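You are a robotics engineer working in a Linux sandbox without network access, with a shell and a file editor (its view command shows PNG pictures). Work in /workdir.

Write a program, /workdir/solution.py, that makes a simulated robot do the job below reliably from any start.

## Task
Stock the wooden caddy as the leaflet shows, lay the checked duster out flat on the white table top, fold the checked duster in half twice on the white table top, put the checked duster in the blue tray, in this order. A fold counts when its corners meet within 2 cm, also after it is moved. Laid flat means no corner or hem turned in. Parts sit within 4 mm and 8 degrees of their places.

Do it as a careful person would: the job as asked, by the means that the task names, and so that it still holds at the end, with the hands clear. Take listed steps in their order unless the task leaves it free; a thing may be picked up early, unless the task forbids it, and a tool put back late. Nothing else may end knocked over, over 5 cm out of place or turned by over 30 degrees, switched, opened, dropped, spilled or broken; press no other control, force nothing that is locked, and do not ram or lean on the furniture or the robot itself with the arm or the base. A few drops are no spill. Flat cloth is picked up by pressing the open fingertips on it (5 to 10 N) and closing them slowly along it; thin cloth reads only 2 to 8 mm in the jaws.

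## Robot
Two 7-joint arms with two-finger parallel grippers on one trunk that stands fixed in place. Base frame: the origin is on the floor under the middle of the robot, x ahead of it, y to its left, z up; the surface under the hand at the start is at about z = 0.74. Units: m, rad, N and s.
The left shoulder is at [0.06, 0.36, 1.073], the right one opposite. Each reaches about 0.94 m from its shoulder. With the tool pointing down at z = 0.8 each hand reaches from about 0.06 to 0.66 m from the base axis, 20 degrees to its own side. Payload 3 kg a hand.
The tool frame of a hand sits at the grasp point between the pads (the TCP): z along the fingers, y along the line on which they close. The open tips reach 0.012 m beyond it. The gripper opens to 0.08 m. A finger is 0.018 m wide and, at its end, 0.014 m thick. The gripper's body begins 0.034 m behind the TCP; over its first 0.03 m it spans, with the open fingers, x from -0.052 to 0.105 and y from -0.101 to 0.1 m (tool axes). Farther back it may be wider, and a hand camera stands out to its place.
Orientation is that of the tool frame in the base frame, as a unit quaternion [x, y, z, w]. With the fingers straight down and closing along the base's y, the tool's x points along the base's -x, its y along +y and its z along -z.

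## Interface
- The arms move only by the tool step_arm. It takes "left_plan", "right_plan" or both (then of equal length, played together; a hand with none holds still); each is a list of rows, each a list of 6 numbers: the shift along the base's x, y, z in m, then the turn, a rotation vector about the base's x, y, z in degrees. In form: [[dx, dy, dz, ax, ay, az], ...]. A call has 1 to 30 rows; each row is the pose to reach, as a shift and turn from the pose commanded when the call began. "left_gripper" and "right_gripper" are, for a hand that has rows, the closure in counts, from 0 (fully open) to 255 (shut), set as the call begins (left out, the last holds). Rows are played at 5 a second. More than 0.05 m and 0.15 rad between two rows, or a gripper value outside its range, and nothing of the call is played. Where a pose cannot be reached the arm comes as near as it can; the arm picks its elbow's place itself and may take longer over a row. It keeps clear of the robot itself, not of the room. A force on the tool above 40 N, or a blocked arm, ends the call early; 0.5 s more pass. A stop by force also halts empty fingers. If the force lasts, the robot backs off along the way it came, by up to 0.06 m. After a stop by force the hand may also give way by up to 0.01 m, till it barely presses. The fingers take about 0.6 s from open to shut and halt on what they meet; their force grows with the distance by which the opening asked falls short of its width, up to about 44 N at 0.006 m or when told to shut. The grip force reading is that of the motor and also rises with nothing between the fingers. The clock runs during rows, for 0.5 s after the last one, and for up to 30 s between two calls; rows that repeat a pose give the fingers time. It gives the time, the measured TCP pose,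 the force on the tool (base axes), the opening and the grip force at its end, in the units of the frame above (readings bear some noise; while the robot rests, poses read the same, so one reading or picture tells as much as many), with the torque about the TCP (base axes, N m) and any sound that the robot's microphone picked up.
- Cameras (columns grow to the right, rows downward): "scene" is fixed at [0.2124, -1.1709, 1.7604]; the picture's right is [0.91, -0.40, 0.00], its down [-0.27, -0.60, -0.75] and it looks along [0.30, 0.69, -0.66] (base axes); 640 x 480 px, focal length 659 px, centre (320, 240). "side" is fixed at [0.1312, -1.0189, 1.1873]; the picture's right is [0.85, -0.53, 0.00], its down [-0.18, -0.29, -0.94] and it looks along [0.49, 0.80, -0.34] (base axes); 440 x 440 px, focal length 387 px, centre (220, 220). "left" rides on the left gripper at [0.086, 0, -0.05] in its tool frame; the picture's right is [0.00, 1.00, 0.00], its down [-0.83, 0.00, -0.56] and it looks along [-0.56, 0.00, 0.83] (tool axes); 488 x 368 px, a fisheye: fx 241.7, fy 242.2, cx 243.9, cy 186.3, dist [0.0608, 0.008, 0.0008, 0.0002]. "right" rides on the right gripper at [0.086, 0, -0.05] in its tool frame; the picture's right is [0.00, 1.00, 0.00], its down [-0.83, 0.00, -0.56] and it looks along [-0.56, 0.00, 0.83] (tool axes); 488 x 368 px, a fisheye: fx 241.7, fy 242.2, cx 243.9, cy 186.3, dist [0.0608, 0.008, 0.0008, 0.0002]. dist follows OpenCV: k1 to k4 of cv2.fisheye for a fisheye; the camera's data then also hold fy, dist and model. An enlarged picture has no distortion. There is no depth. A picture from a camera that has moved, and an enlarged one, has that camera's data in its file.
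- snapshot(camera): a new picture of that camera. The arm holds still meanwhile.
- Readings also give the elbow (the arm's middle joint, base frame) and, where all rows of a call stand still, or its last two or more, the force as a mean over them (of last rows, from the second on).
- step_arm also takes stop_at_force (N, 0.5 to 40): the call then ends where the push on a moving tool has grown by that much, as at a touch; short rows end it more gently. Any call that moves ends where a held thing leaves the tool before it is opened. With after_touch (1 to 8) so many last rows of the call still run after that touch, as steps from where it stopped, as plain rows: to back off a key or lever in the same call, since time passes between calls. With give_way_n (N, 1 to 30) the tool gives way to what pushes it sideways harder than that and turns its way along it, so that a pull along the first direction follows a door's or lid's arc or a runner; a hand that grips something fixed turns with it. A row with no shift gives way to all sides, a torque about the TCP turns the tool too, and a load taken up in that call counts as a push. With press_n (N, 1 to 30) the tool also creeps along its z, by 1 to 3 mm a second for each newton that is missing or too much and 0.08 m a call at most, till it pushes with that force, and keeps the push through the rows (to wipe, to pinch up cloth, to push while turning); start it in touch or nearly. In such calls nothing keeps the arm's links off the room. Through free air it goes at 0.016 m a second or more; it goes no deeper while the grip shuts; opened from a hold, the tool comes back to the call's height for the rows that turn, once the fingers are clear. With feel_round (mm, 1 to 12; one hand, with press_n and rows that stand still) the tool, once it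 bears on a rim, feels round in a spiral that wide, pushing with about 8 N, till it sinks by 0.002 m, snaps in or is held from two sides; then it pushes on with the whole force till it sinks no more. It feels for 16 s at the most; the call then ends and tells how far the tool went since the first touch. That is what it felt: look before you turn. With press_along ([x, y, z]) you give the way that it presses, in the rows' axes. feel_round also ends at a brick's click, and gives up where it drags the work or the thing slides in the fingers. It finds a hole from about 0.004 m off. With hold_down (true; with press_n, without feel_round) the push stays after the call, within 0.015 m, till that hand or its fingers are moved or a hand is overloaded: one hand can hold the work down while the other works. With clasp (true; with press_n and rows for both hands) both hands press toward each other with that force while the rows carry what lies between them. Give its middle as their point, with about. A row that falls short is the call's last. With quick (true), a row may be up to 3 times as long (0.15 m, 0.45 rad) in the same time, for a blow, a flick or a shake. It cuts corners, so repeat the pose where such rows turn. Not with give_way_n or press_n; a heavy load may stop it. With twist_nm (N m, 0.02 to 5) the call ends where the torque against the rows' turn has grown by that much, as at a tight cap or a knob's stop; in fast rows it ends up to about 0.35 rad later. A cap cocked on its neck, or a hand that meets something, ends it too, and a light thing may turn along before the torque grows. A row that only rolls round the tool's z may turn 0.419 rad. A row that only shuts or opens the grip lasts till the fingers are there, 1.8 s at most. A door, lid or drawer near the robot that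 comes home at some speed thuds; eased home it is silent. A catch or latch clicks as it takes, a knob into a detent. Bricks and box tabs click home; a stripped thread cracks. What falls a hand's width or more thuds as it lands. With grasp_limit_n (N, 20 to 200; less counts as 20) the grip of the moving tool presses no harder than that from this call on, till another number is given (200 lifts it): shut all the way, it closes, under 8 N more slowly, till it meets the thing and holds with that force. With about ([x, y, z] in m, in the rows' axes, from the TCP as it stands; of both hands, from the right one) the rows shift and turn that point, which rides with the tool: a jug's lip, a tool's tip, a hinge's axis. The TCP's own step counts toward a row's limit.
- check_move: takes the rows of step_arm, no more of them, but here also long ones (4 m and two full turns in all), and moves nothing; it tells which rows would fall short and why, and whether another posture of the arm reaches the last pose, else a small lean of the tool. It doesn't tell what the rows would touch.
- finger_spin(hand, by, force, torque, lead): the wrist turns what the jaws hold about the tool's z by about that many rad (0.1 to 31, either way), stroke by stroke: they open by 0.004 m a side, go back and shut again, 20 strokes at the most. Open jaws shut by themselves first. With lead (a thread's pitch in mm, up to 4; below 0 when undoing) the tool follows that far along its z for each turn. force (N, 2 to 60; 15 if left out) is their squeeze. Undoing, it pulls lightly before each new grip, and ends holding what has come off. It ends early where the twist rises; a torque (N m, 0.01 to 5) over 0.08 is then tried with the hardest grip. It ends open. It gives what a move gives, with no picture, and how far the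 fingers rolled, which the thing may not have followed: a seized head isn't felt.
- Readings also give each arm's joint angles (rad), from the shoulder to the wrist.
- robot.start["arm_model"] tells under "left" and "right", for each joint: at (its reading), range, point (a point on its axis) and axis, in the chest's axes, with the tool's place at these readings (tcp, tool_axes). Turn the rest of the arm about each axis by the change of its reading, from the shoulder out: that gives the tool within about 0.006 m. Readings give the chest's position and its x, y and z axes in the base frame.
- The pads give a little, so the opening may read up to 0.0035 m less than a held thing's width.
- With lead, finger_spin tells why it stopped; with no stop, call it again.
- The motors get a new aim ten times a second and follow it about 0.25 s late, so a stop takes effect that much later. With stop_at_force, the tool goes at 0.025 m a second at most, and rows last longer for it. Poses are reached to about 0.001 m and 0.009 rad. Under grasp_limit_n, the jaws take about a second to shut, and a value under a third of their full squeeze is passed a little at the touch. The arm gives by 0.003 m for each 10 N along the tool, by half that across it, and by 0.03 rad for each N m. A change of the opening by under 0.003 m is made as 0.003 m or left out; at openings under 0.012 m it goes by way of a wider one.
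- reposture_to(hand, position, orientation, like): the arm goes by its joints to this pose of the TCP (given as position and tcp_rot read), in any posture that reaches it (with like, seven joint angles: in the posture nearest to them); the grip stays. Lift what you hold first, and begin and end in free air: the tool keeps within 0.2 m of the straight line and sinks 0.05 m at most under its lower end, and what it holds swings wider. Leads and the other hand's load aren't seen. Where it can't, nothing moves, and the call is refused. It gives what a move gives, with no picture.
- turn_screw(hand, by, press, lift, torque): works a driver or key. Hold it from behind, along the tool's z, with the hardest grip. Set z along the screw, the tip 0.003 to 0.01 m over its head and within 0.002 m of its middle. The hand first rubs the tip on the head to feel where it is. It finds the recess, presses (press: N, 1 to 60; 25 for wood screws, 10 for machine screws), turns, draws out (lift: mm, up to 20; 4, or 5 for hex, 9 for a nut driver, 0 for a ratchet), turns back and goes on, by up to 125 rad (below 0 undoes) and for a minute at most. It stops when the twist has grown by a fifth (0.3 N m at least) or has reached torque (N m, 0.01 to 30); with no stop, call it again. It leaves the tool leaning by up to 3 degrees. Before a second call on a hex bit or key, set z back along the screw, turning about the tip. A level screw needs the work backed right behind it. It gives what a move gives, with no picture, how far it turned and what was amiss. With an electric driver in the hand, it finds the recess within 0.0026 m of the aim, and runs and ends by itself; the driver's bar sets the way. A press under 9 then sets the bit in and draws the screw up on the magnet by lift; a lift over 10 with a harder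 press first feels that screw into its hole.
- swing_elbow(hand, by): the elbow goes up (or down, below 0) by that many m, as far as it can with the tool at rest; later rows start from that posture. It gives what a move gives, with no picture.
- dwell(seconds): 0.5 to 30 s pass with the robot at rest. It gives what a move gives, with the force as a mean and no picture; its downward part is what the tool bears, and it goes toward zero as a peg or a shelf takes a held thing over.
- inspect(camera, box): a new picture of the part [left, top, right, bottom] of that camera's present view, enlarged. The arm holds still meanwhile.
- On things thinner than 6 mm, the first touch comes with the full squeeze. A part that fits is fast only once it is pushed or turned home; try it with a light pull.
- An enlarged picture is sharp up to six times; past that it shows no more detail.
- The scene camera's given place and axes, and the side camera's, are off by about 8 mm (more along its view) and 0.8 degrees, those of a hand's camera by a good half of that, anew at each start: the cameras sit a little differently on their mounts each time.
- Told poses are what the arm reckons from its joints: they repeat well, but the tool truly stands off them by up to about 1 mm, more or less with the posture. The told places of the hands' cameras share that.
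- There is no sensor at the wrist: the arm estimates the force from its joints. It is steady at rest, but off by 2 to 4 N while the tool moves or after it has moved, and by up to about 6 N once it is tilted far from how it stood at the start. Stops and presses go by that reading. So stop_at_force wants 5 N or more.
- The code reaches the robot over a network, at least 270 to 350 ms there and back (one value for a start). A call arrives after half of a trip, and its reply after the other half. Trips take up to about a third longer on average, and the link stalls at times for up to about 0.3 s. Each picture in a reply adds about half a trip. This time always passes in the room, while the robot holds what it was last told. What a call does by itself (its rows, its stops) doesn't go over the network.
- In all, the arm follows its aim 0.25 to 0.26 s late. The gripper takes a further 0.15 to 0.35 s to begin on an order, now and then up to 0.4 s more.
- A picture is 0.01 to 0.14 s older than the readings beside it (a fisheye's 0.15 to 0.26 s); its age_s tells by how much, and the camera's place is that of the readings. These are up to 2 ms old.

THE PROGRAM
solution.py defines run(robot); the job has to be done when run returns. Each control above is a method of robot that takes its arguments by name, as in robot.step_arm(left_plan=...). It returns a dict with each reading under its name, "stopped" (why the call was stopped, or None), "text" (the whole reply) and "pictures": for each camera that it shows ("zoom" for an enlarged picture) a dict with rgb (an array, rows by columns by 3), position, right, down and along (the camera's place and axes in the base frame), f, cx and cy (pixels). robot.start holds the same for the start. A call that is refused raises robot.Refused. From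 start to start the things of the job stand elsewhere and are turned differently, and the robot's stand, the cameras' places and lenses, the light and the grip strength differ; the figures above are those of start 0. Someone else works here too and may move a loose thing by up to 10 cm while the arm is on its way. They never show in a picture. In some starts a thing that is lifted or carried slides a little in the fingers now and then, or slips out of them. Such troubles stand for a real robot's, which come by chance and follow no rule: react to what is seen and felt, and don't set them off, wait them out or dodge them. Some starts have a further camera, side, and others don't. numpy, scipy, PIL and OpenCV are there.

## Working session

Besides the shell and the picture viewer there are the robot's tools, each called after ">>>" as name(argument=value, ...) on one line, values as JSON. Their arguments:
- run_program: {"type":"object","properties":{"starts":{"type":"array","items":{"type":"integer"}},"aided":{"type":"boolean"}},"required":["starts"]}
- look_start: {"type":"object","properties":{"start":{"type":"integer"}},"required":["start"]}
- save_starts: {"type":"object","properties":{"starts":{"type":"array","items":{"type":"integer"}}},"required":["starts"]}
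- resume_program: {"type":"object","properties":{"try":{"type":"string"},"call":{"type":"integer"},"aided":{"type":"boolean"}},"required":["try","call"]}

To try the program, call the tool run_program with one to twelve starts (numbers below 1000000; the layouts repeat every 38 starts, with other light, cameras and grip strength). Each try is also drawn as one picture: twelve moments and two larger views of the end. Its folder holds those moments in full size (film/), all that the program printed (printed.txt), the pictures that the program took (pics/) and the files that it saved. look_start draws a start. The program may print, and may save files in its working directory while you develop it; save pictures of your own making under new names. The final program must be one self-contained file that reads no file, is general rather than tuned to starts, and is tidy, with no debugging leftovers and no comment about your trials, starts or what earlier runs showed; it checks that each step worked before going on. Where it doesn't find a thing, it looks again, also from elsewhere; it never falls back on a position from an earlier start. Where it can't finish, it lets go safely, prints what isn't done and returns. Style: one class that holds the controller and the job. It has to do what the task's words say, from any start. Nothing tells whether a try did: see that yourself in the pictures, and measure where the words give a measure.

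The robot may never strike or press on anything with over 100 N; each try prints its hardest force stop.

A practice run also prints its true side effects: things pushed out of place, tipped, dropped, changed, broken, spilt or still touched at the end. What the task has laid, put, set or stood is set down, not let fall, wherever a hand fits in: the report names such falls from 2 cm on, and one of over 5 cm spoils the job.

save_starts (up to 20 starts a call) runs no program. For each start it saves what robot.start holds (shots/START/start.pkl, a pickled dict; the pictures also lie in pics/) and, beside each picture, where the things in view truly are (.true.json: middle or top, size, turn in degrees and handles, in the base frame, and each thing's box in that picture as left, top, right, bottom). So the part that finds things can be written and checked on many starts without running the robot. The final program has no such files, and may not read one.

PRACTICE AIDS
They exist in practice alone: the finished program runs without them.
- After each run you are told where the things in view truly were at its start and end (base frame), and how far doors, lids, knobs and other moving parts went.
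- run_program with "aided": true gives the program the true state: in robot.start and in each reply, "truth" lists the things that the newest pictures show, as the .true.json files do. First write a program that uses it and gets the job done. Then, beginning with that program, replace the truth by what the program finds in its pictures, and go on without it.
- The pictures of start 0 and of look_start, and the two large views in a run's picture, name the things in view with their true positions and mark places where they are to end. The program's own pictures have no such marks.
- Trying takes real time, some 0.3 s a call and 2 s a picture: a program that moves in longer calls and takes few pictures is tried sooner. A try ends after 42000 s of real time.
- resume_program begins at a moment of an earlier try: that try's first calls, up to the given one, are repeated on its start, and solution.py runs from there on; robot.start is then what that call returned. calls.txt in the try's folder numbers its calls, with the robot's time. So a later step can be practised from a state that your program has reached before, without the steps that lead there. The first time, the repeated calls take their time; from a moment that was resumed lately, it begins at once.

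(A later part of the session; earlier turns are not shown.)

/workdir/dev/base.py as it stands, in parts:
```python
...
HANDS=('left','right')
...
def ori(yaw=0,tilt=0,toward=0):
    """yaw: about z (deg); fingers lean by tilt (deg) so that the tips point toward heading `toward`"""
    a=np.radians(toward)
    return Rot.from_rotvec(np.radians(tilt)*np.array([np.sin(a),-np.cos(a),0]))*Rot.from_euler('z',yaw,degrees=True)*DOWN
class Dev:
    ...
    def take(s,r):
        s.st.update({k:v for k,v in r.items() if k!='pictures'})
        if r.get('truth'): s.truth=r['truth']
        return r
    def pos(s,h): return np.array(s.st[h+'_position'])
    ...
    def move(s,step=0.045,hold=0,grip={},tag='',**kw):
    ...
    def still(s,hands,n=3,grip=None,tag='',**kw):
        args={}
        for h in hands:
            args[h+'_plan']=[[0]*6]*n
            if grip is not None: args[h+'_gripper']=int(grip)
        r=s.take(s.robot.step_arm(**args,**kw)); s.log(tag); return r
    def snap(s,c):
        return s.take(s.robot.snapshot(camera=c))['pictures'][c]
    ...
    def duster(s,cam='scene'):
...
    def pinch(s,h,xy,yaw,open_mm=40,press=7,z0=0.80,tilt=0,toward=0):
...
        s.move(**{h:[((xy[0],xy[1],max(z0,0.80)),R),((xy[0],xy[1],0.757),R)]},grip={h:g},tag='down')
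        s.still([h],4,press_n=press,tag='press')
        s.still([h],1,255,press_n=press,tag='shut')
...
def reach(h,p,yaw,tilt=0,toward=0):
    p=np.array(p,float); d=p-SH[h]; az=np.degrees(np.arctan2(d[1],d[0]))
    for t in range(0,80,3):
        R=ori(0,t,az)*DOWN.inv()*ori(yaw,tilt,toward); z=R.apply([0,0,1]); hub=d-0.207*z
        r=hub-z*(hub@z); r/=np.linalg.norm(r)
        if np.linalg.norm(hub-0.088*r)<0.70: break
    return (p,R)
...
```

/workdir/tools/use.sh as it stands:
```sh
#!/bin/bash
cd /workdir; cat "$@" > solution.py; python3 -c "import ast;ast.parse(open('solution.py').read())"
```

View /workdir/view/a.png

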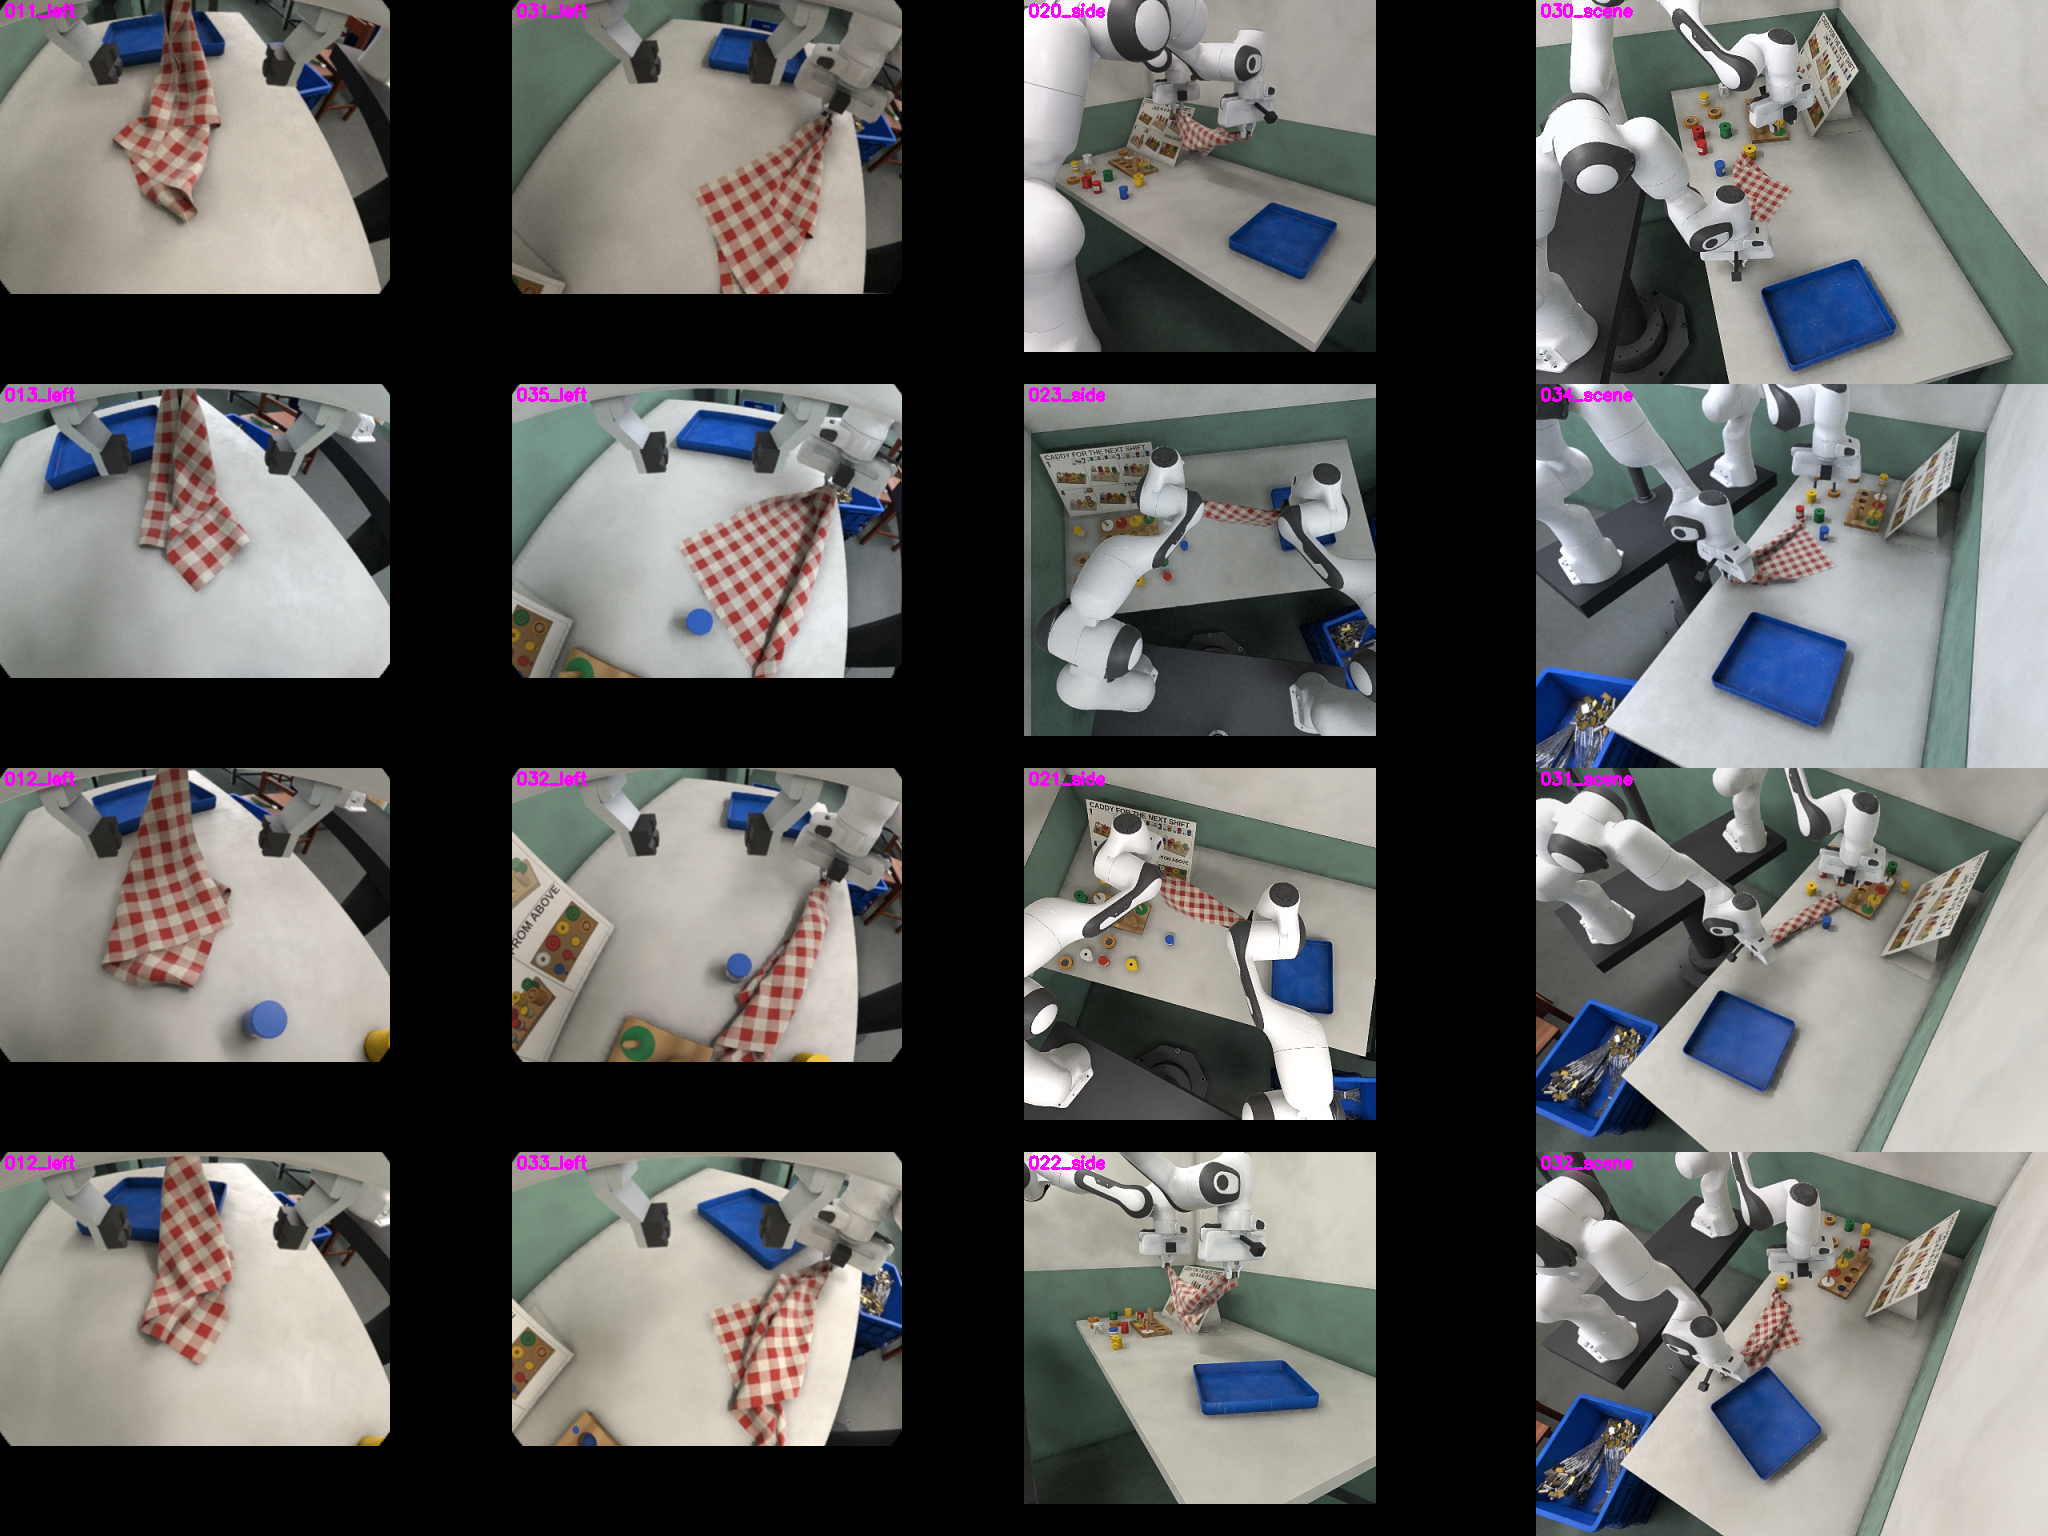

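```bash
cd /workdir; cat >> dev/base.py <<'E'
import sys
def quiet():
    sys.stdout=open('log.txt','w',buffering=1)
E
cat > dev/e6.py <<'E'
def run(robot):
    quiet(); s=Dev(robot); s.take(robot.dwell(seconds=0.5))
    C=s.duster(); D=C[3]; u=np.array([0.97,0.15]); p=D[:2]-0.022*u
    s.pinch('left',p,9)
    y=0.0; x0=0.6
    def pair(x,z,half,yl=0,yr=0): return reach('left',(x,y+half,z),yl),reach('right',(x,y-half,z),yr)
    def both(*ps,**kw): s.move(left=[p[0] for p in ps],right=[p[1] for p in ps],**kw)
    s.move(left=((p[0],p[1],0.88),None),right=(s.pos('right')+[0,0.02,0.12],None))
    both(pair(0.72,1.15,0.15,-30,60),pair(0.78,1.15,0.165,-30,60),hold=2)
    C=s.duster(); s.snap('side')
    both(pair(0.78,1.07,0.165,-30,60),pair(0.62,0.89,0.165,-30,60),pair(0.47,0.82,0.165,-30,60),step=0.03)
    C=s.duster(); s.snap('side'); s.snap('left')
    s.move(left=((0.45,y+0.165,0.81),None),right=((0.45,y-0.165,0.77),None)); s.still(HANDS,1,100)
    s.move(left=[((0.43,y+0.19,0.9),None),((0.5,0.3,1.05),ori())],right=[((0.43,y-0.19,0.9),None),((0.66,y-0.0,1.05),ori())])
    C=s.duster(); s.snap('right')
E
tools/use.sh dev/base.py dev/e6.py
```

```text
(no output)
```

>>> resume_program(try="009_start34", call=27, aided=true)

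```text
start 34: the program ran to its end; ended at 74 s after 18 calls; force stops 0; side effects: none; picture: runs/010_start34/film.png
truly, at the start (base frame, m): wooden caddy middle [0.583, 0.498, 0.78], turned -84.0 degrees; white sleeving spool middle [0.422, 0.678, 0.762], turned 2.0 degrees; red sleeving spool middle [0.338, 0.407, 0.762], turned 130.0 degrees; yellow sleeving spool middle [0.523, 0.293, 0.762], turned 134.0 degrees; green sleeving spool middle [0.435, 0.422, 0.762], turned 30.0 degrees; blue terminal pot middle [0.426, 0.219, 0.764], turned 130.0 degrees; red terminal pot middle [0.356, 0.329, 0.764], turned -94.0 degrees; yellow terminal pot middle [0.347, 0.612, 0.764], turned -7.0 degrees; amber tape roll middle [0.303, 0.492, 0.749], turned 161.0 degrees; amber tape roll middle [0.389, 0.544, 0.749], turned -90.0 degrees; amber tape roll middle [0.62, 0.704, 0.749], turned -160.0 degrees; checked duster middle [0.631, 0.011, 0.766], its own corners [[0.51, 0.058, 0.741], [0.594, 0.01, 0.741], [0.739, -0.057, 0.741], [0.566, -0.049, 0.743]], 21% lying open; white table top top [0.691, 0.121, 0.74], turned -77.0 degrees; tray top [0.722, -0.334, 0.744], turned -72.0 degrees
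truly, at the end (base frame, m): wooden caddy middle [0.583, 0.498, 0.78], turned -84.0 degrees; white sleeving spool middle [0.422, 0.678, 0.762], turned 2.0 degrees; red sleeving spool middle [0.338, 0.407, 0.762], turned 130.0 degrees; yellow sleeving spool middle [0.523, 0.293, 0.762], turned 134.0 degrees; green sleeving spool middle [0.435, 0.422, 0.762], turned 30.0 degrees; blue terminal pot middle [0.424, 0.219, 0.764], turned 130.0 degrees; red terminal pot middle [0.356, 0.329, 0.764], turned -94.0 degrees; yellow terminal pot middle [0.347, 0.612, 0.764], turned -7.0 degrees; amber tape roll middle [0.303, 0.492, 0.749], turned 161.0 degrees; amber tape roll middle [0.389, 0.544, 0.749], turned -90.0 degrees; amber tape roll middle [0.62, 0.704, 0.749], turned -160.0 degrees; checked duster middle [0.66, -0.141, 0.753], its own corners [[0.435, -0.191, 0.745], [0.661, -0.089, 0.741], [0.668, -0.094, 0.741], [0.805, -0.198, 0.778]], 26% lying open; white table top top [0.691, 0.121, 0.74], turned -77.0 degrees; tray top [0.722, -0.334, 0.744], turned -72.0 degrees
```

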